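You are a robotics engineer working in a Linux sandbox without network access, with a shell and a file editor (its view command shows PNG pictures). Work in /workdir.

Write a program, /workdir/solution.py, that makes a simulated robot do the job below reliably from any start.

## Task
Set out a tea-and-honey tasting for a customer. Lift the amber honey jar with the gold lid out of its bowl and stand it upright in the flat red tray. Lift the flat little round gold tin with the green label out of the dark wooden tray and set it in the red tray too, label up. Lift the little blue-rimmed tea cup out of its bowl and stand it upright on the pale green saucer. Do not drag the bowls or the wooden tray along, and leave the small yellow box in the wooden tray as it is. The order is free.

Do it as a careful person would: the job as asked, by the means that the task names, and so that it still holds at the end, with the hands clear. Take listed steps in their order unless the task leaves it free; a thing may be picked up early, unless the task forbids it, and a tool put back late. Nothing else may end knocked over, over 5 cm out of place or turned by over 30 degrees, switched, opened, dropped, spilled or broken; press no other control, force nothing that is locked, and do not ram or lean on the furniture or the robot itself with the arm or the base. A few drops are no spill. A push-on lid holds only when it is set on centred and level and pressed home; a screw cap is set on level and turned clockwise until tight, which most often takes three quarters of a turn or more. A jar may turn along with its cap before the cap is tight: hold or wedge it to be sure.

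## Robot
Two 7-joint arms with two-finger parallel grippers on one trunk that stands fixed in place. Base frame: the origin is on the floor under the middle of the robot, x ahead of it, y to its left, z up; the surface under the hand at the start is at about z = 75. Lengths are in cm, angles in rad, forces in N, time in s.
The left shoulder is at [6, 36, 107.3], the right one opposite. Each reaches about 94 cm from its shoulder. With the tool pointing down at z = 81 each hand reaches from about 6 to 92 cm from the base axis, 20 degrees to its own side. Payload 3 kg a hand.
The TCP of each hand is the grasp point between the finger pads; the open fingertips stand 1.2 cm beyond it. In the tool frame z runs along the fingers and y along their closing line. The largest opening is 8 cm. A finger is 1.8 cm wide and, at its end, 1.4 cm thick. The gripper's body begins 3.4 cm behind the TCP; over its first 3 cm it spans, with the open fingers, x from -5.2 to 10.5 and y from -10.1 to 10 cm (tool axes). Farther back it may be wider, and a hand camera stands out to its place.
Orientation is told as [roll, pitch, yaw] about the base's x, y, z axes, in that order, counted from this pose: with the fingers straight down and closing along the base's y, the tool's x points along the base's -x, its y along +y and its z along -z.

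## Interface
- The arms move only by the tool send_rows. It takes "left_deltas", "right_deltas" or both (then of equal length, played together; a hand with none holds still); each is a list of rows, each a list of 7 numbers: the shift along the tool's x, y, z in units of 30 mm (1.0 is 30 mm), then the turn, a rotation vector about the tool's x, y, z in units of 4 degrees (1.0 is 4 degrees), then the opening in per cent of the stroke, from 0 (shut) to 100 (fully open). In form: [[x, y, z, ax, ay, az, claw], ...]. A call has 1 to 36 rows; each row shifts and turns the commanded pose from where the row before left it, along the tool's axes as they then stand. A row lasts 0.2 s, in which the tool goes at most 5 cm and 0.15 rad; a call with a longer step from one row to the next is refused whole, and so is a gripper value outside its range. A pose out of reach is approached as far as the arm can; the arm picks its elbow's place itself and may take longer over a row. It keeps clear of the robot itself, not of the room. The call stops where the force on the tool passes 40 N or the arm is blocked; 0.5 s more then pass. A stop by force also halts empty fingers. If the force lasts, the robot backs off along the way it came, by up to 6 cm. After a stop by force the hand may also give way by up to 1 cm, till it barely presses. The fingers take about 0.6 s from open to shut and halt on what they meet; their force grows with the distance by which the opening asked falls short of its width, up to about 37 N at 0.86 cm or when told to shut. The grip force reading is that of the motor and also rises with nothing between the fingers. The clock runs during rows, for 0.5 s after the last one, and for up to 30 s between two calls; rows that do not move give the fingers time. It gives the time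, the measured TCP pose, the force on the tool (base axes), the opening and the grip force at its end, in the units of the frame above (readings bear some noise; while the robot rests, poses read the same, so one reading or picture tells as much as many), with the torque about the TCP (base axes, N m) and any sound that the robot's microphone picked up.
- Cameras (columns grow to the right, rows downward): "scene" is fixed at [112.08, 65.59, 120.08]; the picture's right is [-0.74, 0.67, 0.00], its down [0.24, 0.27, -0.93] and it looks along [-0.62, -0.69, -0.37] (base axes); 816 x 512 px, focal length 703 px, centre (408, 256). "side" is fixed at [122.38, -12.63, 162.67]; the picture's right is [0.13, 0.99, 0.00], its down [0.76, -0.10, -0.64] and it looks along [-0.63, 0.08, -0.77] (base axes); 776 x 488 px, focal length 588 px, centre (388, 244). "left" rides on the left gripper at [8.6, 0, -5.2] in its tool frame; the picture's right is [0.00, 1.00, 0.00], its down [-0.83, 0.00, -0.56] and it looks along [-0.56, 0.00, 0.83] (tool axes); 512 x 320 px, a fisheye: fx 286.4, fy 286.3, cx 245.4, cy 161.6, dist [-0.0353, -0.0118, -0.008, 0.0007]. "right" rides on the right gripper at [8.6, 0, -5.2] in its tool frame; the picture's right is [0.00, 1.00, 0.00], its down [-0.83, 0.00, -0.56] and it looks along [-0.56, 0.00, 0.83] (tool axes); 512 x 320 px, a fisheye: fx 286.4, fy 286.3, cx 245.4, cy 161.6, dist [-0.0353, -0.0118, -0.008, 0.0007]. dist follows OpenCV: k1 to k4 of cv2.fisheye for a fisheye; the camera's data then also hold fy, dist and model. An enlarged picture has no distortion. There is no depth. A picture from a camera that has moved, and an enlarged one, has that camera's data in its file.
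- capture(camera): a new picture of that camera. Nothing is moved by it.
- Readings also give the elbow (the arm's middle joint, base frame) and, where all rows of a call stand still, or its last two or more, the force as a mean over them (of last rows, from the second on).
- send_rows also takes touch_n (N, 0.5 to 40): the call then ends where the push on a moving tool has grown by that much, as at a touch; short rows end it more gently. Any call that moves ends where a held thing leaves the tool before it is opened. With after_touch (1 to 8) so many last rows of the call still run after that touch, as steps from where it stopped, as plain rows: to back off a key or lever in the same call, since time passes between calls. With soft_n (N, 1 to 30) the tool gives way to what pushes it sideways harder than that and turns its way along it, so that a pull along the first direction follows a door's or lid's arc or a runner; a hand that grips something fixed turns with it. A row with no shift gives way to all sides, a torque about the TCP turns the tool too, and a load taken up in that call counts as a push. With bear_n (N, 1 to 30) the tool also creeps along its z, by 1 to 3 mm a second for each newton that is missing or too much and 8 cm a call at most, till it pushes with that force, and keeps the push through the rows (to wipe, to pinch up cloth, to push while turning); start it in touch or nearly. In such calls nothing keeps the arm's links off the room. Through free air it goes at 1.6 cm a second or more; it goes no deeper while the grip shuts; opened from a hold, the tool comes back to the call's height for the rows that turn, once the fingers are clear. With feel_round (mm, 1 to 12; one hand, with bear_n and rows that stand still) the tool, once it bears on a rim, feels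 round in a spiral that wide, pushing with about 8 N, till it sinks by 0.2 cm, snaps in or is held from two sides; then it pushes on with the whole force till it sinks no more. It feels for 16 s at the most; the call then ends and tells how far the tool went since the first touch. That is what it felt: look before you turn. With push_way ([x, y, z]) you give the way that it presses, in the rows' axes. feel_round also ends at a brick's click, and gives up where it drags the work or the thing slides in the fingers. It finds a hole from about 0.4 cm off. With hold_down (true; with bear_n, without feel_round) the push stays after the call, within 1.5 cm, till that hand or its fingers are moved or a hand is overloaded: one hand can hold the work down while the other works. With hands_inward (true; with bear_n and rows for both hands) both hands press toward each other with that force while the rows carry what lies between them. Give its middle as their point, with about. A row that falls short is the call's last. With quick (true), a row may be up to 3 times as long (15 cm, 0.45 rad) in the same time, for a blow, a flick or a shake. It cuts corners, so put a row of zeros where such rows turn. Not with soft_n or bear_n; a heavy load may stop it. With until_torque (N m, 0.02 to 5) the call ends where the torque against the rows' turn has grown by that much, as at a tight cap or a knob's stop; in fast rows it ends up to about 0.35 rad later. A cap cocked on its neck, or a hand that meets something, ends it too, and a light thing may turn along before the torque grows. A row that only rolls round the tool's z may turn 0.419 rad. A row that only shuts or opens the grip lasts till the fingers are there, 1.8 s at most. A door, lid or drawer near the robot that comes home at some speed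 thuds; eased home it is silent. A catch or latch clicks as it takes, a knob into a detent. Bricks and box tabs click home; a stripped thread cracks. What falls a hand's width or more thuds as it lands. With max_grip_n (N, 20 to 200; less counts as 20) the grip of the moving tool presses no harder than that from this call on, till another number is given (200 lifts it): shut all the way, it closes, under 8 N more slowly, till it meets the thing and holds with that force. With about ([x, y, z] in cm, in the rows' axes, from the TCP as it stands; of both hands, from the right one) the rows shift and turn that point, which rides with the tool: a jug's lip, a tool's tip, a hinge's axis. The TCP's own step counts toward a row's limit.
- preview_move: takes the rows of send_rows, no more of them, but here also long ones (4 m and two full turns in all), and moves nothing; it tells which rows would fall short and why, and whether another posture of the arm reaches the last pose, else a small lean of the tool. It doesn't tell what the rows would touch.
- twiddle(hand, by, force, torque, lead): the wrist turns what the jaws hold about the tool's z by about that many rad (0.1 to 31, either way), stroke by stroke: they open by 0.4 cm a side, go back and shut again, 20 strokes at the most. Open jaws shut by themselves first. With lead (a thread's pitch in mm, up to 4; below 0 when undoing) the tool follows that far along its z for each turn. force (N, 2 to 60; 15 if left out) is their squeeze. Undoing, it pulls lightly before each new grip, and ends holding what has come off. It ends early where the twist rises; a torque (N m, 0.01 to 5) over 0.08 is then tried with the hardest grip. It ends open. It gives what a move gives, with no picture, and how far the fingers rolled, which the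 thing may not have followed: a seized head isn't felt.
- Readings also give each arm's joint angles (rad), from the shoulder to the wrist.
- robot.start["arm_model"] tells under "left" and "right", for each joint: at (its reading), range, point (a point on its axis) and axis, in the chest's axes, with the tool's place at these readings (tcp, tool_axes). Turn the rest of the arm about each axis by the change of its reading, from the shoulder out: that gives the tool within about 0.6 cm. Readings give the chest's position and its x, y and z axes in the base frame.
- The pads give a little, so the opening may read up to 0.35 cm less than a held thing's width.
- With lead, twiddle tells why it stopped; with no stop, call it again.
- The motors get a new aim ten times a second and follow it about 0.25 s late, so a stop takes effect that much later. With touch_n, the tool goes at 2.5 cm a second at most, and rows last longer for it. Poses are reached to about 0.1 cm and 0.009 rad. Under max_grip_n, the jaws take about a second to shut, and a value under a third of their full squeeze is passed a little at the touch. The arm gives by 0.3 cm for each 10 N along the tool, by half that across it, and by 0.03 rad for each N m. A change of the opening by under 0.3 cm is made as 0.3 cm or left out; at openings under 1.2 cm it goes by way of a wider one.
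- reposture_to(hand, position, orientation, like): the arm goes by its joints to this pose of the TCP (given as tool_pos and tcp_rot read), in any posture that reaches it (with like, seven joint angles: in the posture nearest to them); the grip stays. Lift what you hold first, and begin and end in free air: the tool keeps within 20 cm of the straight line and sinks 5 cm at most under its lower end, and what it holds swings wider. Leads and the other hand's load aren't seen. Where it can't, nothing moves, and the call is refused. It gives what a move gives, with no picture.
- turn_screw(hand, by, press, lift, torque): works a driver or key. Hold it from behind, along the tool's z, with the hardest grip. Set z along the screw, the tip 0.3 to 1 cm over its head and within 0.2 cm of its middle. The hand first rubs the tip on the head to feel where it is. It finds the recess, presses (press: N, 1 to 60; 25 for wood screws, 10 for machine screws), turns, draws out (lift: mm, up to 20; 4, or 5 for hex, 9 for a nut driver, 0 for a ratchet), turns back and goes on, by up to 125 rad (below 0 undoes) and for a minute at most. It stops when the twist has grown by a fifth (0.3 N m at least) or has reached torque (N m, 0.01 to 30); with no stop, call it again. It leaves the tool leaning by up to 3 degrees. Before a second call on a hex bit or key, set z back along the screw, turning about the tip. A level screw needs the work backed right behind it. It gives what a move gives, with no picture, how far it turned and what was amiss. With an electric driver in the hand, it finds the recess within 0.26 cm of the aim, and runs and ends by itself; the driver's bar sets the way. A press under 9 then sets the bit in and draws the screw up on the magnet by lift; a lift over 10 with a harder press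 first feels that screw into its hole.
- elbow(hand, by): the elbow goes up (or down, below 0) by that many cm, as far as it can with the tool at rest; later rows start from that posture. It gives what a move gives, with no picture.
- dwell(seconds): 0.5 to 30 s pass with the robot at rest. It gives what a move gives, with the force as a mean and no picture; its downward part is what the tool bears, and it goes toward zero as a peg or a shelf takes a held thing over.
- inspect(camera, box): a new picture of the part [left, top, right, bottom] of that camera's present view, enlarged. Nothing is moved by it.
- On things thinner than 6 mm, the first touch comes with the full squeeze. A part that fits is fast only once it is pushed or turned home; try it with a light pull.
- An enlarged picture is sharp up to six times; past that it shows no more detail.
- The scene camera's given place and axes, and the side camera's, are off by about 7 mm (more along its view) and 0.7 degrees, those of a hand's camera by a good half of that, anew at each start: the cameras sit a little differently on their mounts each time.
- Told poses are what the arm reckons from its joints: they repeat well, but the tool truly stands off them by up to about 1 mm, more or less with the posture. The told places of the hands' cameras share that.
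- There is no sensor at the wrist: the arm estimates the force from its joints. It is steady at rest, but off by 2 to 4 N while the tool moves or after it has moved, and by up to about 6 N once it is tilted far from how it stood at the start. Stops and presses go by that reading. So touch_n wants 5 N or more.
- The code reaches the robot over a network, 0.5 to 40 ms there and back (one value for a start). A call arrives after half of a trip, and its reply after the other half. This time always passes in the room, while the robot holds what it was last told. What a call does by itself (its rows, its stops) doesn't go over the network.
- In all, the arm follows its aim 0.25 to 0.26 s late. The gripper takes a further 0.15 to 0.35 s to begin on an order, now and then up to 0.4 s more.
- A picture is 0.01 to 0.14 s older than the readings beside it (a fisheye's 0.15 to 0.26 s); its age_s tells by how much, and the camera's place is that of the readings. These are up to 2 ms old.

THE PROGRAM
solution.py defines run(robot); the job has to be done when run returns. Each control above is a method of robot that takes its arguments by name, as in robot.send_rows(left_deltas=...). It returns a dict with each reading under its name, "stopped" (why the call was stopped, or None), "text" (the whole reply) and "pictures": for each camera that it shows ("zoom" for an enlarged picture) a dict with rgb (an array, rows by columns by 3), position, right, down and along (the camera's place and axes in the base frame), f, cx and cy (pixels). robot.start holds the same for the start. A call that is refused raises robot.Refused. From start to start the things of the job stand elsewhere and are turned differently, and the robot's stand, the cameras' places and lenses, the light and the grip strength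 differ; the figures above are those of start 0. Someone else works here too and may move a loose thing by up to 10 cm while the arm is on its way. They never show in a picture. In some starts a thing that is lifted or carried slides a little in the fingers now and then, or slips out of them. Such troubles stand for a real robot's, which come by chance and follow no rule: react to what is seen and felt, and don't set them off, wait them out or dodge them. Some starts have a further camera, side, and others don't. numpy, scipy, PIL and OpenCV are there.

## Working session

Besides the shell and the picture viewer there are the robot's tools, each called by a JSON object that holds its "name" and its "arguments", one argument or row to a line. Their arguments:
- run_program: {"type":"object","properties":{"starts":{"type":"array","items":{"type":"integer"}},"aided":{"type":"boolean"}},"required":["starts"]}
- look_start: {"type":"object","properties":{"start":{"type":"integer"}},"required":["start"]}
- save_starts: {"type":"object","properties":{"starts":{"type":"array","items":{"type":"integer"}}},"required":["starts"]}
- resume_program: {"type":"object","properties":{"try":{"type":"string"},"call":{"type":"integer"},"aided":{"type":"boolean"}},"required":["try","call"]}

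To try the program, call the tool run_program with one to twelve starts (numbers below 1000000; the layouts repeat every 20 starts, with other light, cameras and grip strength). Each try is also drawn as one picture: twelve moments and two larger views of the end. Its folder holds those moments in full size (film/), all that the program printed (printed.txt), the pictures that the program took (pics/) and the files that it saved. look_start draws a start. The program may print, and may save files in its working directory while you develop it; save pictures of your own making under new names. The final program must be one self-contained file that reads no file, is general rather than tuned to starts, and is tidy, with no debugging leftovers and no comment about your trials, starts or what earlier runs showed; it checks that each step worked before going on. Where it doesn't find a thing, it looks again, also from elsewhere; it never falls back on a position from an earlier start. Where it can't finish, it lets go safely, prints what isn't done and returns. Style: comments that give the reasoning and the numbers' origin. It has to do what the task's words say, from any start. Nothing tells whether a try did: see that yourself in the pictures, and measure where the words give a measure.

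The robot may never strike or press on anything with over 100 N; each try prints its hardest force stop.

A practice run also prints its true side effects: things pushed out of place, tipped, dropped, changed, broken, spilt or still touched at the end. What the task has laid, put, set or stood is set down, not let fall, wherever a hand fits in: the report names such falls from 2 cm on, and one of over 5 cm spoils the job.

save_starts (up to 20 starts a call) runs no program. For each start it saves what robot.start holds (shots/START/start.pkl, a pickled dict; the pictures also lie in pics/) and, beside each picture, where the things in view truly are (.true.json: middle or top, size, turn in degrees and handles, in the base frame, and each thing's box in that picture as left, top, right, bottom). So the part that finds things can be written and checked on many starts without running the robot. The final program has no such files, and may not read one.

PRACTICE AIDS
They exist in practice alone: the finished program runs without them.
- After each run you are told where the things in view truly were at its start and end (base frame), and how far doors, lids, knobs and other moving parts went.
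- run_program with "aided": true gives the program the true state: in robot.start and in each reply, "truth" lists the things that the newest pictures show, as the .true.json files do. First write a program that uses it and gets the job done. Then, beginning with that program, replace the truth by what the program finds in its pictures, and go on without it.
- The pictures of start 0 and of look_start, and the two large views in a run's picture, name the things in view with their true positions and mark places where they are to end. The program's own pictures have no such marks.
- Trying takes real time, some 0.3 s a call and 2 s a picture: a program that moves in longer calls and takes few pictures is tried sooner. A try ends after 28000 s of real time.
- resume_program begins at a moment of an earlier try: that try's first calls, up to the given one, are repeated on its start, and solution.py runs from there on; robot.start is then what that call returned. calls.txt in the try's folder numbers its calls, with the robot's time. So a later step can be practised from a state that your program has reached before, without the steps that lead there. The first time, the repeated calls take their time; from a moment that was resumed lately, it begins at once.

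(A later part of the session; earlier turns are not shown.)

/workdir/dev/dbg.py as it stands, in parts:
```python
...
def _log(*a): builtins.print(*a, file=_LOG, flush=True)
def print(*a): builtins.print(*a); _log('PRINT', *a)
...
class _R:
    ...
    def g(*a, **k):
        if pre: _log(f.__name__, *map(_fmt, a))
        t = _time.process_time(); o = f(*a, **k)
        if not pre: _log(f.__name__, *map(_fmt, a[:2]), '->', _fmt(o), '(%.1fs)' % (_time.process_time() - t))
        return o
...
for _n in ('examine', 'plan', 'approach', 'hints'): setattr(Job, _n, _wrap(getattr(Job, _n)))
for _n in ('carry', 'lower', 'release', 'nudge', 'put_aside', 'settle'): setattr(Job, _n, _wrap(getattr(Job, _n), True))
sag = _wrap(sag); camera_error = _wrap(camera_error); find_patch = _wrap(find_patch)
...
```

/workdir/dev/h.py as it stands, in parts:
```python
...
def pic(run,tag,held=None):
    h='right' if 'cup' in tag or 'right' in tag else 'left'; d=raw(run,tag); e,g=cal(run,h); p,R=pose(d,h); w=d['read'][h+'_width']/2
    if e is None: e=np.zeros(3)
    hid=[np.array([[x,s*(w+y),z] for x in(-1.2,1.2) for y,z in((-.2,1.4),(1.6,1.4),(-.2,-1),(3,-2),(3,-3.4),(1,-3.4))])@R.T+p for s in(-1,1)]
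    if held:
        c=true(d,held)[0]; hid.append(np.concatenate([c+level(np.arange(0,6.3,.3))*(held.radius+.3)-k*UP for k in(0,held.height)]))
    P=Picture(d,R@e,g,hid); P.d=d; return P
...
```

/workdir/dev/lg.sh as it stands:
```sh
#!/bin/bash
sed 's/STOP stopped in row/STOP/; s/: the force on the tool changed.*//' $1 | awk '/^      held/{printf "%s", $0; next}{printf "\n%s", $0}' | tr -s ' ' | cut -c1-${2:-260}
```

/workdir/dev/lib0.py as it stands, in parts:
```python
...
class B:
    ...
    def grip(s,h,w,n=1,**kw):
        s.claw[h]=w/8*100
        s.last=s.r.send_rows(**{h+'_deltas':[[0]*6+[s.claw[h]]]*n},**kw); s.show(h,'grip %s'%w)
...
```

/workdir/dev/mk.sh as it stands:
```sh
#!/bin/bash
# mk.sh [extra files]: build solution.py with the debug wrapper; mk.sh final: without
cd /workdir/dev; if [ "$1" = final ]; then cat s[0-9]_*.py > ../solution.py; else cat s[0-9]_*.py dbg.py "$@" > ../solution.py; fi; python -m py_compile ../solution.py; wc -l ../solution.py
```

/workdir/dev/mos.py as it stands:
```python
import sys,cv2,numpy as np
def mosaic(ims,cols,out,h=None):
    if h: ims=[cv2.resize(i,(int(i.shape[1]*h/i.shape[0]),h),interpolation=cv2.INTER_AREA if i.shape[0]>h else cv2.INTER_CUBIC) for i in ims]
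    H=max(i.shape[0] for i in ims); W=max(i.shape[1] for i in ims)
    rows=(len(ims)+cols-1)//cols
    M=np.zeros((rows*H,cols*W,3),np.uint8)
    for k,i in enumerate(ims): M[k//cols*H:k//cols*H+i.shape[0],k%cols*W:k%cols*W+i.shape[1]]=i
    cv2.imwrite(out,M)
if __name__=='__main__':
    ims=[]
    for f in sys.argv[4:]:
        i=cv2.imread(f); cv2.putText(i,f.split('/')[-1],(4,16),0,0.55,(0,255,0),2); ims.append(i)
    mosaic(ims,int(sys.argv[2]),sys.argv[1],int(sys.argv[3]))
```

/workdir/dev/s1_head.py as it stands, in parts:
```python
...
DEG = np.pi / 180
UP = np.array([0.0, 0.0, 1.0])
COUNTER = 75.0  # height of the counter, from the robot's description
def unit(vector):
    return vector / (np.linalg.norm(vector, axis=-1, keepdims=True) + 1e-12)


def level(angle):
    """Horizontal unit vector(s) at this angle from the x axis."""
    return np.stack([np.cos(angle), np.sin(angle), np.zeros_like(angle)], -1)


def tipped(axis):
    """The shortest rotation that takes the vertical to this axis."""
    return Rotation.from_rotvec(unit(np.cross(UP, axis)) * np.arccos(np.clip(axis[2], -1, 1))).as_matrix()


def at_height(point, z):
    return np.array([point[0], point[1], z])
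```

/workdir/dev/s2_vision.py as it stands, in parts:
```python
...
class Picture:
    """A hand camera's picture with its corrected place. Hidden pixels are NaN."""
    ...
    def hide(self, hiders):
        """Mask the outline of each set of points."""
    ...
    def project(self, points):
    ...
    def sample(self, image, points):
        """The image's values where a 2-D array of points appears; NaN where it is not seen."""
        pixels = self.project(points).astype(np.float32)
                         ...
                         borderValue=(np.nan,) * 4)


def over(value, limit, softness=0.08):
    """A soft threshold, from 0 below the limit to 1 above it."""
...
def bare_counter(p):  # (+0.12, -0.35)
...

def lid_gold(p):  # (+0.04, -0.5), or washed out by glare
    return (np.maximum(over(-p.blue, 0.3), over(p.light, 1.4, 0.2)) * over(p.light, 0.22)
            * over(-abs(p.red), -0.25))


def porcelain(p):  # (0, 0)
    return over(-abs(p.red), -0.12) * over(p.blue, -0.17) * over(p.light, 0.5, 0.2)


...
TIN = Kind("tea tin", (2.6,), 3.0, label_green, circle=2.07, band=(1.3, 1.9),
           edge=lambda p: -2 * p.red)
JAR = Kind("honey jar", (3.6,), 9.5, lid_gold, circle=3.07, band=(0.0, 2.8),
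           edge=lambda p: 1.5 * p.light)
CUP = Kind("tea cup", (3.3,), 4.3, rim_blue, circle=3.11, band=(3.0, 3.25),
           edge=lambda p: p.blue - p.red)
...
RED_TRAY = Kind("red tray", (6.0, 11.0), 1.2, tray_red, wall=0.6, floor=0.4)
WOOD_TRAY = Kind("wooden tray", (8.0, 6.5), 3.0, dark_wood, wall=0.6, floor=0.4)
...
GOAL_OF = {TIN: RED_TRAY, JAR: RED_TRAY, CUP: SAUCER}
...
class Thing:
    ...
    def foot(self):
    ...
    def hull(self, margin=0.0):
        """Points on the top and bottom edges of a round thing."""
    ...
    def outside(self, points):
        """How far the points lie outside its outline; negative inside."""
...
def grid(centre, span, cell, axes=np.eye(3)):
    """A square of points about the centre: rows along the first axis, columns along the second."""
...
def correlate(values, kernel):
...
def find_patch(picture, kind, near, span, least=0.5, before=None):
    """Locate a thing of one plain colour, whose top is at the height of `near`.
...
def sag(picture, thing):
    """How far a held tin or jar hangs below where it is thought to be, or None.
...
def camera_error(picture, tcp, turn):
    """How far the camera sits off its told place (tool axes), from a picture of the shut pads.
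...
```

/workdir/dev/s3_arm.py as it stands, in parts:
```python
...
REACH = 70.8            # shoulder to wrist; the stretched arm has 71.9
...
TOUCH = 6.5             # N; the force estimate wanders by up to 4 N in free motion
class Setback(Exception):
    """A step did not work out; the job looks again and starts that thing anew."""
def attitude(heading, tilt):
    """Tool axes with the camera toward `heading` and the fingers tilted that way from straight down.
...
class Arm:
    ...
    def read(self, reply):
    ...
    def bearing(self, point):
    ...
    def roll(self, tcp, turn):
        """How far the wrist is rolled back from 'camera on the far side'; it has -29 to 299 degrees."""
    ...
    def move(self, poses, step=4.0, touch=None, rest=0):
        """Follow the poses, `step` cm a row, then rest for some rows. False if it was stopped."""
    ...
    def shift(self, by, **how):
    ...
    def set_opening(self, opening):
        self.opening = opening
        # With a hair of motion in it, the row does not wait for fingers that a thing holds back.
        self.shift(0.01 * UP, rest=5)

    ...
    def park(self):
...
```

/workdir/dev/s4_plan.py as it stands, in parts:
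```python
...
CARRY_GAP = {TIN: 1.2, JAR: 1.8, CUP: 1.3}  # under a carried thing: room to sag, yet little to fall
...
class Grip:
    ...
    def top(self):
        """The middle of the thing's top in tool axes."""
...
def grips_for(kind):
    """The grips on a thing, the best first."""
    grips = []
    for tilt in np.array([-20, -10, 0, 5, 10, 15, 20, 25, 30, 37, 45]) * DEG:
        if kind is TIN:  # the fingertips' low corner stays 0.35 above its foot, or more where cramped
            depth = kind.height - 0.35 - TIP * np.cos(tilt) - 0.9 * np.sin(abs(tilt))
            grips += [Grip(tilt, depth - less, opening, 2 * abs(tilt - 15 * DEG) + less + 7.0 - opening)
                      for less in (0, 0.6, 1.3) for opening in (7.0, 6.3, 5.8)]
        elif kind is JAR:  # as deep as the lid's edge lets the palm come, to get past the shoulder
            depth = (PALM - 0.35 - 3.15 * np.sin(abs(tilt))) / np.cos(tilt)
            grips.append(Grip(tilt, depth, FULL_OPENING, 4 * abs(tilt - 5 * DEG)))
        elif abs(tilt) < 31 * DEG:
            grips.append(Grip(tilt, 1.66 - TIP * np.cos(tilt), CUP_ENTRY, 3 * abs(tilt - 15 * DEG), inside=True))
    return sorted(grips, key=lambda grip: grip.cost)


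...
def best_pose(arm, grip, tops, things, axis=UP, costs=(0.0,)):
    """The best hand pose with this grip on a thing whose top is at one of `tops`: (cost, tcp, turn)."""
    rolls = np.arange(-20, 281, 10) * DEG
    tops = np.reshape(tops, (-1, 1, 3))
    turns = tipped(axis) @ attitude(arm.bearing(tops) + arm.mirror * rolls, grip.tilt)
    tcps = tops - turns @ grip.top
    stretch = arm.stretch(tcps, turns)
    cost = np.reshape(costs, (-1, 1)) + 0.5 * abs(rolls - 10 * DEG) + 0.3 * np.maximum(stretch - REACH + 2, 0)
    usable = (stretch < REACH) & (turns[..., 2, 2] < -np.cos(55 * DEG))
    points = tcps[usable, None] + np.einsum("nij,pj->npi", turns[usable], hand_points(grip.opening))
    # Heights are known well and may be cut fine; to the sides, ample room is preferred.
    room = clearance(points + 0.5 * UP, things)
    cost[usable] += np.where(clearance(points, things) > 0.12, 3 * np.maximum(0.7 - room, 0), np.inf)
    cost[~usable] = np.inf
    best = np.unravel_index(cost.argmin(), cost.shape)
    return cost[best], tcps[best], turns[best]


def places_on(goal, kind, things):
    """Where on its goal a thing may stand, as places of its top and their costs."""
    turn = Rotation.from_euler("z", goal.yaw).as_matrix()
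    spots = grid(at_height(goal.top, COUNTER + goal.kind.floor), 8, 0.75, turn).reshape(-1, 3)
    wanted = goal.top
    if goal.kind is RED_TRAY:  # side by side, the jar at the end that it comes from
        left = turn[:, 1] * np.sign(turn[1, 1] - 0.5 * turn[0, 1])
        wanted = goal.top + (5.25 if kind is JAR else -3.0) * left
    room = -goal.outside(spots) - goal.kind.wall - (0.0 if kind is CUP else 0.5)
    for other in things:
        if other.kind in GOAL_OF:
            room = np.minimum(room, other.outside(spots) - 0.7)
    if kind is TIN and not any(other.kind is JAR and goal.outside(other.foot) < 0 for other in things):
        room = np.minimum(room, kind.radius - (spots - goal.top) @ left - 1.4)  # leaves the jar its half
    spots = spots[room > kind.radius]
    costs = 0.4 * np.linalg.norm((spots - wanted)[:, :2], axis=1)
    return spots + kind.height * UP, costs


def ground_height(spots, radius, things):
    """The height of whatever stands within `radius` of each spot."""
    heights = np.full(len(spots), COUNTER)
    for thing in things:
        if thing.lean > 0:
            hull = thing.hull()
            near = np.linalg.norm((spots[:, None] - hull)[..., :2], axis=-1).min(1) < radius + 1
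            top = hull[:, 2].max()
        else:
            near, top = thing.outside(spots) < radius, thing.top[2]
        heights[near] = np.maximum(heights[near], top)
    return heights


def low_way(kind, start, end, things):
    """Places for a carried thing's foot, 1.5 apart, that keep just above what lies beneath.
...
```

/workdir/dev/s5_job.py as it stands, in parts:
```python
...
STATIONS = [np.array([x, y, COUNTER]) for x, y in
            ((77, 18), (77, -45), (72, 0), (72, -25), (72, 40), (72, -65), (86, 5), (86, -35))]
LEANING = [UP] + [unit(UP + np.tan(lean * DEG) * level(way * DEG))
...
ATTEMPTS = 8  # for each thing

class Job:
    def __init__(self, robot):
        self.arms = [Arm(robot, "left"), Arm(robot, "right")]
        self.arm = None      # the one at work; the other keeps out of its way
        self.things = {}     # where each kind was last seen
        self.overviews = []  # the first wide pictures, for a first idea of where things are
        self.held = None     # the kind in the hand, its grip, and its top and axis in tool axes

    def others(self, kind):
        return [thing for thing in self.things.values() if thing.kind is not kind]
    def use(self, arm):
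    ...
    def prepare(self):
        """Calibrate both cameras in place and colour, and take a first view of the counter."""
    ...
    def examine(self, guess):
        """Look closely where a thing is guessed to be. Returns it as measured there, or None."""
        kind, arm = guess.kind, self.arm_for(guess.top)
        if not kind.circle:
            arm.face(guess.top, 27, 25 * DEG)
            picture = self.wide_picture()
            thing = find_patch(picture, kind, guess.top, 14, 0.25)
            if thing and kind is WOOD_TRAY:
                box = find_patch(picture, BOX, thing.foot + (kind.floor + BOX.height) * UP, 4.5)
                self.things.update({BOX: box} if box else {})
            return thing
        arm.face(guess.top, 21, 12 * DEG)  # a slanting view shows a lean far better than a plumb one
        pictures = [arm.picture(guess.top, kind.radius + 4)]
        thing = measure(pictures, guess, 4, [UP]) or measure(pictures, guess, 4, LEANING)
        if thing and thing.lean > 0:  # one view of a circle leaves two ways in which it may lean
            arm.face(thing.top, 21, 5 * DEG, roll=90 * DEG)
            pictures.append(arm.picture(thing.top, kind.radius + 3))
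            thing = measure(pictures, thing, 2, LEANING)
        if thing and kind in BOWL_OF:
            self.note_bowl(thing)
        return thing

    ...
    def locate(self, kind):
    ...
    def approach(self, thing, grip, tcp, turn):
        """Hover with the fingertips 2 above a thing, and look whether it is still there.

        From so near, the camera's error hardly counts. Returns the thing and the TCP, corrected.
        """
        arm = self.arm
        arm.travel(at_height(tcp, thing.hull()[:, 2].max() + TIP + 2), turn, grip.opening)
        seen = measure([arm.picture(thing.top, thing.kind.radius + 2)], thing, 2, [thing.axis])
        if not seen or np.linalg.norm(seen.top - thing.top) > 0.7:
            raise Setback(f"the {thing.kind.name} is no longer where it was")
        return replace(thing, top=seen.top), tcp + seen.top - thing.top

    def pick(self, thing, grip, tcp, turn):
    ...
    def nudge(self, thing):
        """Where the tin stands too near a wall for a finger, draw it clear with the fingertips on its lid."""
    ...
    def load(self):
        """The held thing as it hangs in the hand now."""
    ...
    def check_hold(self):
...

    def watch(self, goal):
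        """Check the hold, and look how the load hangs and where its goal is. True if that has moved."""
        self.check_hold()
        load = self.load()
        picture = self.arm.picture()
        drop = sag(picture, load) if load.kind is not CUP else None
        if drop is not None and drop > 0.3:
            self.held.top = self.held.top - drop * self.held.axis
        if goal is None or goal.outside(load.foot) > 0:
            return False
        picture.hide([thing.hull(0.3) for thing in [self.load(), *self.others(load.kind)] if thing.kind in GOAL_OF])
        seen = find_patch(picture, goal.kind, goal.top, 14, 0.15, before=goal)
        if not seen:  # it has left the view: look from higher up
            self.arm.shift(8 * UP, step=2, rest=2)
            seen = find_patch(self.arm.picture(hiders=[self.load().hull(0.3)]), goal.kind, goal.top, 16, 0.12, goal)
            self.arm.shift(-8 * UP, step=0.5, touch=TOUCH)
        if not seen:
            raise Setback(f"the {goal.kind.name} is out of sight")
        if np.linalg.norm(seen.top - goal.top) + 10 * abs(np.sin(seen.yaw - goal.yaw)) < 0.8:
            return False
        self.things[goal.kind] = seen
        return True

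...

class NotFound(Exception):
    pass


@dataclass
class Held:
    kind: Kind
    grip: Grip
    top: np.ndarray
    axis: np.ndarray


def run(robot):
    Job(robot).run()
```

```bash
cd /workdir; grep -v "^    pic" runs/010_start0/log.txt | tr -s ' ' | awk '/^ [lr] t/{ if ($0 ~ /touch|reach|stop/) print; else printf "%s%s(%s) ", $1,$3,$5; next} /^ T/{next} {print}' | sed 's/the force on the tool changed.*//' | cut -c1-260
```

```text
l7.0(32) l8.1(3) camera_error pic [ 77.43 17.9 104.06] -> [-0.03 0.18 0.56] (0.0s)
l9.3(3) r15.7(29) r16.8(3) camera_error pic [ 77.37 -44.84 104.19] -> [-0.17 0.55 -0.16] (0.0s)
r18.0(3) hints tea cup -> [] (0.5s)
l20.0(5) hints tea cup -> [] (0.2s)
l22.6(9) l23.7(3) r25.2(5) hints tea cup -> [] (0.2s)
r28.4(12) r29.5(3) hints tea cup -> [] (0.3s)
r31.7(7) r32.8(3) hints tea cup -> [<tea cup [ 71.02 -25.25 79.7 ] lean 0@0 yaw 0>] (0.2s)
r34.0(2) r35.1(3) examine <tea cup [ 71.02 -25.25 79.7 ] lean 0@0 yaw 0> -> <tea cup [ 71.05 -25.47 79.91] lean 0@0 yaw 0> (0.2s)
hints honey jar -> [<honey jar [86.52 18.37 86.4 ] lean 0@0 yaw 0> <honey jar [78.52 16.93 84.9 ] lean 0@0 yaw 0> <honey jar [86.84 44.13 86.4 ] lean 0@0 yaw 0>] (0.4s)
r37.4(6) r38.5(3) l40.9(9) l42.0(3) examine <honey jar [86.52 18.37 86.4 ] lean 0@0 yaw 0> -> None (0.9s)
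l44.0(3) l45.1(3) examine <honey jar [78.52 16.93 84.9 ] lean 0@0 yaw 0> -> None (0.8s)
l48.1(8) l49.2(3) examine <honey jar [86.84 44.13 86.4 ] lean 0@0 yaw 0> -> None (1.2s)
l52.4(8) l53.6(3) hints honey jar -> [<honey jar [85.17 18.32 84.9 ] lean 0@0 yaw 0> <honey jar [78.77 17.68 86.4 ] lean 0@0 yaw 0> <honey jar [84.05 -3.92 84.9 ] lean 0@0 yaw 0>] (0.2s)
l55.1(3) l56.3(3) examine <honey jar [85.17 18.32 84.9 ] lean 0@0 yaw 0> -> None (0.9s)
l58.1(2) l59.2(3) examine <honey jar [78.77 17.68 86.4 ] lean 0@0 yaw 0> -> None (0.9s)
l62.4(5) l64.3(3) examine <honey jar [84.05 -3.92 84.9 ] lean 0@0 yaw 0> -> None (1.1s)
l69.0(12) l70.9(3) r72.7(6) r73.8(3) hints honey jar -> [<honey jar [ 84.96 -60.28 84.9 ] lean 0@0 yaw 0> <honey jar [ 84.64 -37.72 84.9 ] lean 0@0 yaw 0> <honey jar [ 71.2 -39.8 86.4] lean 0@0 yaw 0>] (0.2s)
r75.8(5) r77.0(3) examine <honey jar [ 84.96 -60.28 84.9 ] lean 0@0 yaw 0> -> None (0.9s)
r79.6(6) r80.7(3) examine <honey jar [ 84.64 -37.72 84.9 ] lean 0@0 yaw 0> -> None (1.0s)
r83.8(4) r85.7(3) examine <honey jar [ 71.2 -39.8 86.4] lean 0@0 yaw 0> -> None (1.1s)
r89.3(10) r90.5(3) hints honey jar -> [<honey jar [76.96 13.11 86.4 ] lean 0@0 yaw 0> <honey jar [ 79.84 -16.97 84.9 ] lean 0@0 yaw 0>] (0.2s)
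r92.5(4) r93.7(3) examine <honey jar [76.96 13.11 86.4 ] lean 0@0 yaw 0> -> None (1.0s)
r96.8(8) r97.9(3) examine <honey jar [ 79.84 -16.97 84.9 ] lean 0@0 yaw 0> -> None (1.0s)
r100.1(4) r101.2(3) hints honey jar -> [<honey jar [ 80.31 -41.06 84.9 ] lean 0@0 yaw 0> <honey jar [ 69.11 -55.46 84.9 ] lean 0@0 yaw 0> <honey jar [ 68.63 -61.06 84.9 ] lean 0@0 yaw 0>] (0.2s)
r103.0(5) r104.1(3) examine <honey jar [ 80.31 -41.06 84.9 ] lean 0@0 yaw 0> -> None (0.9s)
r106.6(5) r107.7(3) examine <honey jar [ 69.11 -55.46 84.9 ] lean 0@0 yaw 0> -> None (1.0s)
r109.6(2) r110.7(3) examine <honey jar [ 68.63 -61.06 84.9 ] lean 0@0 yaw 0> -> None (1.2s)
r114.7(8) r115.8(3) l117.8(7) l118.9(3) hints honey jar -> [<honey jar [74.06 34.4 86.4 ] lean 0@0 yaw 0> <honey jar [77.42 23.84 86.4 ] lean 0@0 yaw 0> <honey jar [80.78 39.84 84.9 ] lean 0@0 yaw 0>] (0.2s)
l120.2(3) l121.3(3) examine <honey jar [74.06 34.4 86.4 ] lean 0@0 yaw 0> -> <honey jar [74.17 34.2 86.45] lean 0@0 yaw 0> (0.2s)
find_patch pic3 wooden tray -> <wooden tray [74.08 17.25 78. ] lean 0@0 yaw 0> (0.2s)
find_patch pic6 wooden tray -> <wooden tray [ 55.17 -30.46 78. ] lean 0@0 yaw 83> (0.2s)
hints wooden tray -> [<wooden tray [74.08 17.25 78. ] lean 0@0 yaw 0> <wooden tray [ 55.17 -30.46 78. ] lean 0@0 yaw 83>] (0.3s)
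l123.6(5) l124.7(3) find_patch pic34 wooden tray -> <wooden tray [74.08 17.25 78. ] lean 0@0 yaw 0> (0.1s)
find_patch pic34 yellow box -> <yellow box [77.4 17.13 79.9 ] lean 0@0 yaw -1> (0.0s)
examine <wooden tray [74.08 17.25 78. ] lean 0@0 yaw 0> -> <wooden tray [74.08 17.25 78. ] lean 0@0 yaw 0> (0.2s)
settle tea tin
find_patch pic3 red tray -> <red tray [73.92 -5.19 76.2 ] lean 0@0 yaw -1> (0.2s)
find_patch pic6 red tray -> <red tray [73.73 -7.46 76.2 ] lean 0@0 yaw 0> (0.2s)
hints red tray -> [<red tray [73.92 -5.19 76.2 ] lean 0@0 yaw -1> <red tray [73.73 -7.46 76.2 ] lean 0@0 yaw 0>] (0.4s)
l127.0(6) l128.1(3) find_patch pic35 red tray -> <red tray [74.04 -5.19 76.2 ] lean 0@0 yaw 0> (0.2s)
examine <red tray [73.92 -5.19 76.2 ] lean 0@0 yaw -1> -> <red tray [74.04 -5.19 76.2 ] lean 0@0 yaw 0> (0.2s)
hints tea tin -> [<tea tin [70.2 17.25 78.4 ] lean 0@0 yaw 0>] (0.4s)
l130.5(6) l131.6(3) examine <tea tin [70.2 17.25 78.4 ] lean 0@0 yaw 0> -> <tea tin [70.03 17.17 78.39] lean 0@0 yaw 0> (0.1s)
plan <tea tin [70.03 17.17 78.39] lean 0@0 yaw 0> -> [left G(15 d1.26 o7.0) [70.03 17.17 77.13] R(h-6 t15)] (0.1s)
l133.1(3) l134.8(6) approach <tea tin [70.03 17.17 78.39] lean 0@0 yaw 0> -> [<tea tin [70.05 17.24 78.33] lean 0@0 yaw 0> [70.05 17.24 77.07]] (0.1s)
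l135.6(1)  l t 137.9 n 9 [70.06, 17.14, 77.02] F [-1.3, -1.0, 0.2] w 7.0 g 0.1 q6 0.28 touch 
l140.0(6) carry [74.04 -8.19 77.14] R(h-23 t15)
l141.4(4) sag pic38 <tea tin [70.03 17.36 84.08] lean 0@-1 yaw 0> -> 0.10 (0.0s)
l143.6(8) sag pic39 <tea tin [68.49 8.36 82.22] lean 0@108 yaw 0> -> 0.10 (0.0s)
l145.8(8) sag pic40 <tea tin [69.74 -0.1 80.43] lean 0@160 yaw 0> -> 0.10 (0.0s)
l148.0(8) sag pic41 <tea tin [73.98 -8.03 80.35] lean 0@91 yaw 0> -> 0.15 (0.0s)
find_patch pic41 red tray -> <red tray [74.04 -5.43 76.2 ] lean 0@0 yaw -1> (0.2s)
lower 75.40 <red tray [74.04 -5.19 76.2 ] lean 0@0 yaw 0>
 l t 152.7 n 19 [73.98, -8.13, 77.1] F [-1.4, -0.8, -0.2] w 5.08 g 37.6 q6 0.68 touch stopped in row 19 (left hand): 
sag pic42 <tea tin [74. -8.03 78.41] lean 0@113 yaw 0> -> 0.15 (0.0s)
find_patch pic42 red tray -> <red tray [74.04 -5.59 76.2 ] lean 0@0 yaw -1> (0.2s)
release 
l155.0(6) l156.5(5) l157.6(2) l158.7(3) l159.8(3) find_patch pic43 red tray -> <red tray [74.04 -5.19 76.2 ] lean 0@0 yaw 0> (0.2s)
examine <red tray [74.04 -5.19 76.2 ] lean 0@0 yaw 0> -> <red tray [74.04 -5.19 76.2 ] lean 0@0 yaw 0> (0.2s)
l161.1(3) l162.2(3) examine <tea tin [74. -8.03 78.41] lean 0@0 yaw 0> -> <tea tin [73.93 -8.22 78.34] lean 0@0 yaw 0> (0.1s)
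settle honey jar
l163.5(3) l164.6(3) find_patch pic45 red tray -> <red tray [74.04 -5.19 76.2 ] lean 0@0 yaw 0> (0.2s)
examine <red tray [74.04 -5.19 76.2 ] lean 0@0 yaw 0> -> <red tray [74.04 -5.19 76.2 ] lean 0@0 yaw 0> (0.2s)
l167.3(10) l168.4(3) examine <honey jar [74.17 34.2 86.45] lean 0@0 yaw 0> -> <honey jar [74.18 34.18 86.49] lean 0@0 yaw 0> (0.2s)
plan <honey jar [74.18 34.18 86.49] lean 0@0 yaw 0> -> [left G(5 d2.79 o8.0) [74.18 34.18 83.7 ] R(h8 t5)] (0.1s)
l169.8(3) l170.9(3) approach <honey jar [74.18 34.18 86.49] lean 0@0 yaw 0> -> [<honey jar [74.15 34.23 86.3 ] lean 0@0 yaw 0> [74.15 34.23 83.52]] (0.1s)
l171.8(1)  l t 174.9 n 13 [74.14, 34.24, 83.57] F [-1.1, 0.2, -0.3] w 7.97 g 0.1 q6 0.66 touch 
l176.8(6) carry [74.04 0.06 82.11] R(h-18 t5)
l178.2(4) sag pic49 <honey jar [74.19 34.22 92.17] lean 0@-82 yaw 0> -> -0.25 (0.0s)
l180.1(7) sag pic50 <honey jar [69.39 26.78 92.26] lean 0@-104 yaw 0> -> -0.20 (0.0s)
l182.2(8) sag pic51 <honey jar [68.53 17.89 89.31] lean 0@-114 yaw 0> -> -0.20 (0.0s)
l184.4(8) sag pic52 <honey jar [68.56 9.01 89.29] lean 0@-44 yaw 0> -> -0.25 (0.0s)
l186.5(8) sag pic53 <honey jar [73.97 0.06 87.44] lean 0@-101 yaw 0> -> -0.20 (0.0s)
find_patch pic53 red tray -> <red tray [74.04 -5.19 76.2 ] lean 0@0 yaw -1> (0.2s)
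lower 75.40 <red tray [74.04 -5.19 76.2 ] lean 0@0 yaw 0>
 l t 192.1 n 24 [74.09, 0.11, 82.12] F [-0.4, 0.1, -2.4] w 6.98 g 37.4 q6 0.89 touch stopped in row 24 (left hand): 
sag pic54 <honey jar [74.09 0.08 84.85] lean 0@-98 yaw 0> -> -0.25 (0.0s)
find_patch pic54 red tray -> <red tray [73.92 -5.19 76.2 ] lean 0@0 yaw -1> (0.2s)
release 
l194.2(6) l195.7(5) l196.4(1) l197.9(5) l199.0(3) find_patch pic55 red tray -> <red tray [74.04 -5.35 76.2 ] lean 0@0 yaw -1> (0.1s)
examine <red tray [74.04 -5.19 76.2 ] lean 0@0 yaw 0> -> <red tray [74.04 -5.35 76.2 ] lean 0@0 yaw -1> (0.1s)
l200.3(3) l201.4(3) examine <honey jar [74.09 0.08 84.85] lean 0@0 yaw 0> -> <honey jar [74.14 -0. 84.96] lean 0@0 yaw 0> (0.1s)
settle tea cup
find_patch pic3 saucer -> None (0.0s)
find_patch pic6 saucer -> <saucer [ 65.33 -46.34 76.2 ] lean 0@0 yaw 0> (0.0s)
hints saucer -> [<saucer [ 65.33 -46.34 76.2 ] lean 0@0 yaw 0>] (0.0s)
l204.3(11) l205.4(3) r207.1(6) r209.0(3) find_patch pic58 saucer -> <saucer [ 65.21 -46.34 76.2 ] lean 0@0 yaw 0> (0.0s)
examine <saucer [ 65.33 -46.34 76.2 ] lean 0@0 yaw 0> -> <saucer [ 65.21 -46.34 76.2 ] lean 0@0 yaw 0> (0.0s)
r210.7(6) r211.8(3) examine <tea cup [ 71.05 -25.47 79.91] lean 0@0 yaw 0> -> <tea cup [ 71.01 -25.46 79.93] lean 0@0 yaw 0> (0.1s)
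plan <tea cup [ 71.01 -25.46 79.93] lean 0@0 yaw 0> -> [right G(15 d0.50 o1.3 in) [ 70.7 -25.45 79.43] R(h-1 t15)] (0.2s)
r213.7(3) r215.2(5) approach <tea cup [ 71.01 -25.46 79.93] lean 0@0 yaw 0> -> [<tea cup [ 70.99 -25.62 79.79] lean 0@0 yaw 0> [ 70.68 -25.61 79.29]] (0.1s)
r216.2(1)  r t 218.1 n 7 [70.66, -25.62, 79.31] F [1.6, -0.1, 3.2] w 1.3 g 0.0 q6 0.25 touch 
r224.6(6) carry [ 64.92 -46.24 80. ] R(h-20 t15)
r226.4(5) r228.3(7) r230.2(7) r232.2(7) find_patch pic65 saucer -> <saucer [ 65.09 -46.62 76.2 ] lean 0@0 yaw 0> (0.0s)
lower 76.20 <saucer [ 65.21 -46.34 76.2 ] lean 0@0 yaw 0>
 r t 235.1 n 15 [64.9, -46.16, 80.11] F [0.1, -0.3, 1.8] w 2.23 g 0.2 q6 0.16 touch stopped in row 12 (right hand): 
find_patch pic66 saucer -> <saucer [ 65.09 -46.58 76.2 ] lean 0@0 yaw 0> (0.0s)
release 
r237.3(6) r238.8(5) r239.7(2) r241.0(4) r242.1(3) find_patch pic67 saucer -> <saucer [ 65.21 -46.34 76.2 ] lean 0@0 yaw 0> (0.0s)
examine <saucer [ 65.21 -46.34 76.2 ] lean 0@0 yaw 0> -> <saucer [ 65.21 -46.34 76.2 ] lean 0@0 yaw 0> (0.0s)
r243.1(2) r244.2(3) examine <tea cup [ 65.21 -46.26 80.59] lean 0@0 yaw 0> -> <tea cup [ 65.19 -46.18 80.49] lean 0@0 yaw 0> (0.1s)
r245.8(5) r246.9(3) 
```

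```bash
cd /workdir/dev && cat >> h.py <<'E'
def q(run,n,mask=True):
    d=pickle.load(open(f'/workdir/runs/{run}/q{n:03d}.pkl','rb')); s=d['shot']; s['rgb']=cv2.imdecode(s['rgb'],1)[:,:,::-1]; p=Picture(s,d['shift'],d['gains']); p.d=d
    if mask: p.rgb[np.unpackbits(d['hidden'])[:p.light.size].reshape(p.light.shape)>0]=np.nan; p.hide([])
    return p
def show(p,things=(),tag=''):
    im=p.shot['rgb'][:,:,::-1].copy(); m=np.isnan(p.light); im[m]=im[m]*.6+np.array([100,0,100])*.8
    for t in things:
        if t is None: continue
        if len(t.kind.half)==1: P=np.r_[t.hull(),t.top+t.kind.circle*level(np.arange(0,6.28,.15))@tipped(t.axis).T]
        else: G=grid(t.top,14,.2).reshape(-1,3); P=G[abs(t.outside(G))<.1]
        for u in p.project(P): cv2.circle(im,(int(u[0]),int(u[1])),1,(0,0,255),-1)
    cv2.putText(im,str(tag),(4,18),0,.6,(0,255,0),2); return im
E
cat > sq.py <<'E'
from h import *
# sq.py run cols height n n n ...
r=sys.argv[1]; mosaic([show(q(r,int(n)),tag=n) for n in sys.argv[4:]],int(sys.argv[2]),'/workdir/dev/v1.png',int(sys.argv[3]))
E
cat > lg.sh <<'E'
#!/bin/bash
# lg.sh run [width]: compact log
grep -v "^    pic\|^find_patch\|^hints\|^camera_e" /workdir/runs/$1/log.txt | tr -s ' ' | awk '/^ [lr] t/{ if ($0 ~ /touch|reach|stop|sound/) print; next} {print}' | sed 's/: the force on the tool changed.*//; s/ lean 0@-\?[0-9]*//g; s/ yaw -\?0>/>/g; s/^examine <[^>]*>/examine/; s/^\(plan\|approach\) <[^>]*>/\1/; s/^sag \(pic[0-9]*\) <[^>]*>/sag \1/; s/ (0\..s)//; s/stopped in row/STOP/' | cut -c1-${2:-200}
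E
python sq.py 010_start0 3 320 3 6 7 41 53 65
```

```text
(no output)
```

View /workdir/dev/v1.png

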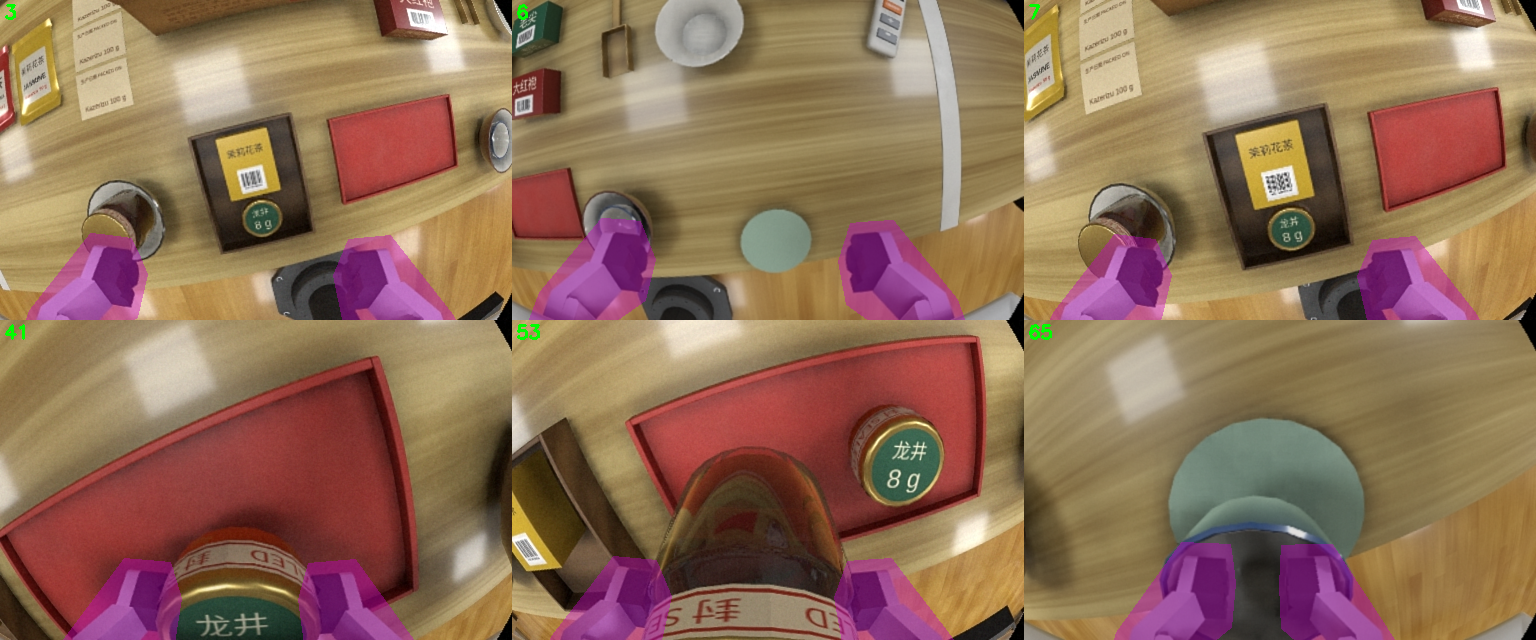

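```bash
cd /workdir/dev && python - <<'E'
s=open('s2_vision.py').read()
a=s.index("def lid_gold"); b=s.index("def porcelain")
s=s[:a]+'''def lid_gold(p):  # (+0.04, -0.5); glare may wash out a part of it
    return (np.maximum(over(-p.blue, 0.36, 0.2), 0.6 * over(p.light, 1.4, 0.2)) * over(p.light, 0.22)
            * over(-abs(p.red), -0.25))


'''+s[b:]
open('s2_vision.py','w').write(s)

s=open('s3_arm.py').read()
s=s.replace("self.shift(0.01 * UP, rest=5)","self.shift(0.05 * UP, rest=5)")
open('s3_arm.py','w').write(s)

s=open('s4_plan.py').read()
s=s.replace("2 * abs(tilt - 15 * DEG)","2 * abs(tilt - 10 * DEG)").replace("3 * abs(tilt - 15 * DEG)","3 * abs(tilt - 10 * DEG)")
s=s.replace('''    cost = np.reshape(costs, (-1, 1)) + 0.5 * abs(rolls - 10 * DEG) + 0.3 * np.maximum(stretch - REACH + 2, 0)
''','''    # Reach to spare is worth some tilt, as a goal may yet be moved away.
    cost = np.reshape(costs, (-1, 1)) + 0.5 * abs(rolls - 3 * DEG) + 0.02 * np.maximum(stretch - REACH + 10, 0) ** 2
''')
s=s.replace('''def ground_height(''','''def free_places(near, kind, things, overviews):
    """Places for a thing's top on bare counter, with room for the fingers, and their costs."""
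    cell, room = 1.5, kind.radius + 3
    spots = grid(at_height(near, COUNTER), 24, cell)
    bare = np.max([np.nan_to_num(picture.sample(bare_counter(picture), spots)) for picture in overviews], 0)
    disc = np.linalg.norm(grid(0 * UP, room, cell), axis=-1) < room
    spots = spots[correlate(bare, disc / disc.sum()) > 0.9]
    # The floor looks much like the counter, so keep no nearer to the edge than the things stand.
    spots = spots[(ground_height(spots, room, things) == COUNTER)
                  & (spots[:, 0] > min(thing.top[0] for thing in things))]
    costs = 0.3 * np.linalg.norm((spots - near)[:, :2], axis=1)
    nearest = costs.argsort()[:120]
    return spots[nearest] + kind.height * UP, costs[nearest]


def ground_height(''')
s=s.replace('''    rolls = np.arange(-20, 281, 10) * DEG
    tops = np.reshape(tops, (-1, 1, 3))
''','''    if not len(tops):
        return np.inf, None, None
    rolls = np.arange(-20, 281, 10) * DEG
    tops = np.reshape(tops, (-1, 1, 3))
''')
s=s.replace("    costs = 0.4 * np.linalg.norm((spots - wanted)[:, :2], axis=1)","    costs = (1.0 if kind is CUP else 0.5) * np.linalg.norm((spots - wanted)[:, :2], axis=1)")
open('s4_plan.py','w').write(s)

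s=open('s5_job.py').read()
s=s.replace("((77, 18), (77, -45), (72, 0), (72, -25), (72, 40), (72, -65), (86, 5), (86, -35))","((71, 18), (71, -38), (70, 38), (70, -3), (70, -22), (70, -62), (84, 10), (84, -45))")
s=s.replace('''class Job:
''','''class NotFound(Exception):
    """A thing is nowhere to be seen."""


@dataclass
class Held:
    """What is in the hand, with its top and its axis in tool axes."""
    kind: Kind
    grip: Grip
    top: np.ndarray
    axis: np.ndarray


class Job:
''')
s=s.replace("        self.held = None     # the kind in the hand, its grip, and its top and axis in tool axes\n","        self.held = None\n        self.dropped = set()  # what has slipped out and not been set down properly since\n")
s=s.replace('''        return replace(thing, top=seen.top), tcp + seen.top - thing.top''','''        moved = (seen.top - thing.top) * [1, 1, 0.5]  # of the height, both looks tell equally much
        return replace(thing, top=thing.top + moved), tcp + moved''')
s=s.replace('''            self.held = None
            self.things[load.kind] = Thing(''','''            self.held = None
            self.dropped.add(load.kind)
            self.things[load.kind] = Thing(''')
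a=s.index("    def watch(self, goal):")
s=s[:a]+'''    def watch_load(self):
        """Check the hold and look whether the load has sagged. Returns the picture."""
        self.check_hold()
        picture = self.arm.picture()
        drop = None if self.held.kind is CUP else sag(picture, self.load())
        if drop is not None and drop > 0.3:
            self.held.top = self.held.top - drop * self.held.axis
        return picture

    def goal_moved(self, goal):
        """Look past the load at its goal. If that is no longer where it was, note its new place."""
        arm, picture = self.arm, self.watch_load()
        if goal is None:
            return False
        for stepped_back in (False, True):
            picture.hide([thing.hull(0.3) for thing in [self.load(), *self.others(self.held.kind)]
                          if thing.kind in GOAL_OF])
            seen = find_patch(picture, goal.kind, goal.top, 14, 0.15, before=goal)
            if seen:
                if not stepped_back and (np.linalg.norm(seen.top - goal.top)
                                         + 10 * abs(np.sin(seen.yaw - goal.yaw))) < 0.9:
                    return False
                self.things[goal.kind] = seen
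                return True
            if not stepped_back:  # the only side that the camera does not see is behind the hand
                self.carry(arm.tcp - 7 * unit(at_height(arm.turn[:, 0], 0)), arm.turn, goal.top[2])
                picture = self.watch_load()
        self.carry(arm.tcp + 7 * unit(at_height(arm.turn[:, 0], 0)), arm.turn, goal.top[2])
        del self.things[goal.kind]
        raise Setback(f"the {goal.kind.name} is out of sight")

    def carry(self, tcp, turn, above=COUNTER):
        """Lift the load and take it low to over this pose, halting now and then to see how it hangs."""
        arm, load = self.arm, self.load()
        kind = load.kind
        way = low_way(kind, load.top, tcp + turn @ self.held.top, self.others(kind))
        way[:, 2] = np.maximum(way[:, 2], above + CARRY_GAP[kind])
        upright = tipped(load.axis).T @ arm.turn
        rolls = np.linspace(arm.roll(arm.tcp, upright), arm.roll(tcp, turn), len(way))
        turns = attitude(arm.bearing(way) + arm.mirror * rolls, self.held.grip.tilt)
        free = arm.shift((way[0, 2] - load.hull()[:, 2].min()) * UP, step=1.5)
        for leg in np.array_split(np.arange(len(way)), -(-len(way) // 7)):
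            self.watch_load()
            free = free and arm.move([(way[i] + kind.height * UP - turns[i] @ self.held.top, turns[i])
                                      for i in range(max(leg[0] - 1, 0), leg[-1] + 1)], step=2.6, rest=1)
        self.check_hold()
        if not free:
            raise Setback(f"the hand was stopped while carrying the {kind.name}")

    def lower(self, goal):
        """Lower the load till it stands. False if its goal was moved from under it meanwhile."""
        arm, floor = self.arm, COUNTER + (goal.kind.floor if goal else 0.0)
        for _ in range(5):
            height = arm.tcp[2]
            # Short rows, since a stop takes effect a quarter of a second late.
            touched = not arm.shift((floor - 0.7 - self.load().foot[2]) * UP, step=0.14, touch=TOUCH)
            if self.goal_moved(goal):
                return False
            # A touch well above the floor may be the force estimate's doing, unless it comes again at once.
            if self.load().foot[2] < floor + 0.4 or (touched and height - arm.tcp[2] < 0.3):
                break
        return True

    def release(self):
        load, opening = self.load(), self.held.grip.opening
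        self.things[load.kind], self.held = replace(load, axis=UP), None
        self.dropped.discard(load.kind)
        self.arm.set_opening(opening)
        self.arm.shift(5 * UP, step=1.2)

    def places(self, kind, goal, near):
        """Where to stand a thing: on its goal, or, with none, on the bare counter near a point."""
        if goal:
            return places_on(goal, kind, self.others(kind))
        return free_places(near, kind, self.others(kind), self.overviews)

    def deliver(self, goal):
        """Stand the load on its goal, following that if it is moved; with no goal, on the counter."""
        kind, near = self.held.kind, self.things.get(GOAL_OF[self.held.kind], self.load()).top
        for _ in range(6):
            goal = goal and self.things[goal.kind]
            tops, costs = self.places(kind, goal, near)
            cost, tcp, turn = best_pose(self.arm, self.held.grip, tops, self.others(kind), costs=costs)
            if np.isinf(cost):
                break
            self.carry(tcp, turn)
            if not self.goal_moved(goal) and self.lower(goal):
                return self.release()
        raise Setback(f"there is no place for the {kind.name} within reach")

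    def let_go(self):
        """Get rid of a load safely: on free counter, or failing that on whatever is beneath it."""
        try:
            if self.held:
                self.deliver(None)
        except Setback:
            if self.held:
                self.arm.shift((COUNTER - self.load().foot[2]) * UP, step=0.14, touch=TOUCH)
                self.release()

    # -- the whole ---------------------------------------------------------------------------------

    def stands_right(self, kind):
        """Whether a thing, as last seen, stands upright on the floor of its goal and well within it."""
        thing, goal = self.things.get(kind), self.things.get(GOAL_OF[kind])
        if not (thing and goal):
            return False
        within = -goal.outside(thing.foot) - goal.kind.wall - (2.8 if kind is CUP else kind.radius)
        return thing.lean < 7 * DEG and within > -0.3 and abs(thing.foot[2] - COUNTER - goal.kind.floor) < 0.7

    def attempt(self, kind):
        """Look at a thing and its goal. True if it stands there; else try once to bring it there."""
        goal = self.locate(GOAL_OF[kind])
        if goal.kind is RED_TRAY and not self.stands_right(kind):
            self.survey(WOOD_TRAY)  # it is around the tin, and under the jar's way
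        thing = self.locate(kind)
        if self.stands_right(kind) and kind not in self.dropped:
            return True
        # If no grip serves for both ends of the way, it goes by the counter, for a new grip or the other arm.
        for target in (goal, None):
            plan = self.plan(thing, self.places(kind, target, goal.top))
            if plan:
                self.use(plan[0])
                self.pick(thing, *plan[1:])
                self.deliver(target)
                return False
            if self.stands_right(kind):
                return True
        self.nudge(thing)
        return False

    def settle(self, kind):
        """Keep at a thing till it is seen to stand on its goal. Returns whether it stood there at once."""
        for attempt in range(ATTEMPTS):
            try:
                if self.attempt(kind):
                    return attempt == 0
            except Setback as setback:
                print(f"Looking again, as {setback}.")
                self.let_go()
        return False

    def survey(self, kind):
        """Locate a thing that only has to be kept clear of for now."""
        try:
            self.locate(kind)
        except (Setback, NotFound) as trouble:
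            print(f"Going on, though {trouble}.")

    def run(self):
        self.prepare()
        self.survey(CUP)
        self.survey(JAR)
        # The job ends with a round in which all is seen in place without being touched.
        for _ in range(3):
            at_once = []
            for kind in GOAL_OF:
                try:
                    at_once.append(self.settle(kind))
                except NotFound as trouble:
                    print(f"Leaving the {kind.name}, as {trouble}.")
            if all(at_once):
                break
        self.arm.park()


def run(robot):
    job = Job(robot)
    try:
        job.run()
    except (Setback, robot.Refused) as trouble:
        print(f"Giving up: {trouble}")
        job.let_go()
    for kind, goal in GOAL_OF.items():
        if not job.stands_right(kind):
            print(f"Not done: the {kind.name} does not stand on the {goal.name}.")
'''
s=s.replace('''                return thing
        raise NotFound''','''                return thing
        self.things.pop(kind, None)
        raise NotFound''')
open('s5_job.py','w').write(s)
E
sed -i "s/'put_aside'/'let_go'/" dbg.py
cat > x_drop.py <<'E'
# dev test: open the fingers on the way, to exercise the recovery
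DROPS = {TIN: 4, JAR: 0, CUP: 2}
_carry = Job.carry; _move = Arm.move; _st = {'left': None}; ATTEMPTS = 10
def _c(s, *a):
    k = s.held.kind
    if DROPS[k]:
        DROPS[k] -= 1; rng = np.random.default_rng(int(s.arm.camera_error[0] * 1e6) % 9973 + DROPS[k]); _st['left'] = int(rng.uniform(0.1, .75 if k is not CUP else .4) * np.linalg.norm((a[0] - s.arm.tcp)[:2]) / 1.3) + 1; _st['job'] = s
    try: _carry(s, *a)
    finally: _st['left'] = None
def _m(s, poses, **k):
    if _st['left'] is None or len(poses) < 2: return _move(s, poses, **k)
    if _st['left'] > len(poses): _st['left'] -= len(poses); return _move(s, poses, **k)
    _move(s, poses[:_st['left']], **k); _st['left'] = None; _log('DROP'); g = _st['job'].held.grip
    s.set_opening(0.0 if g.inside else 8.0); s.shift(3 * UP, rest=4); return False
Job.carry = _c; Arm.move = _m
E
./mk.sh x_drop.py
```

```text
1188 ../solution.py
```

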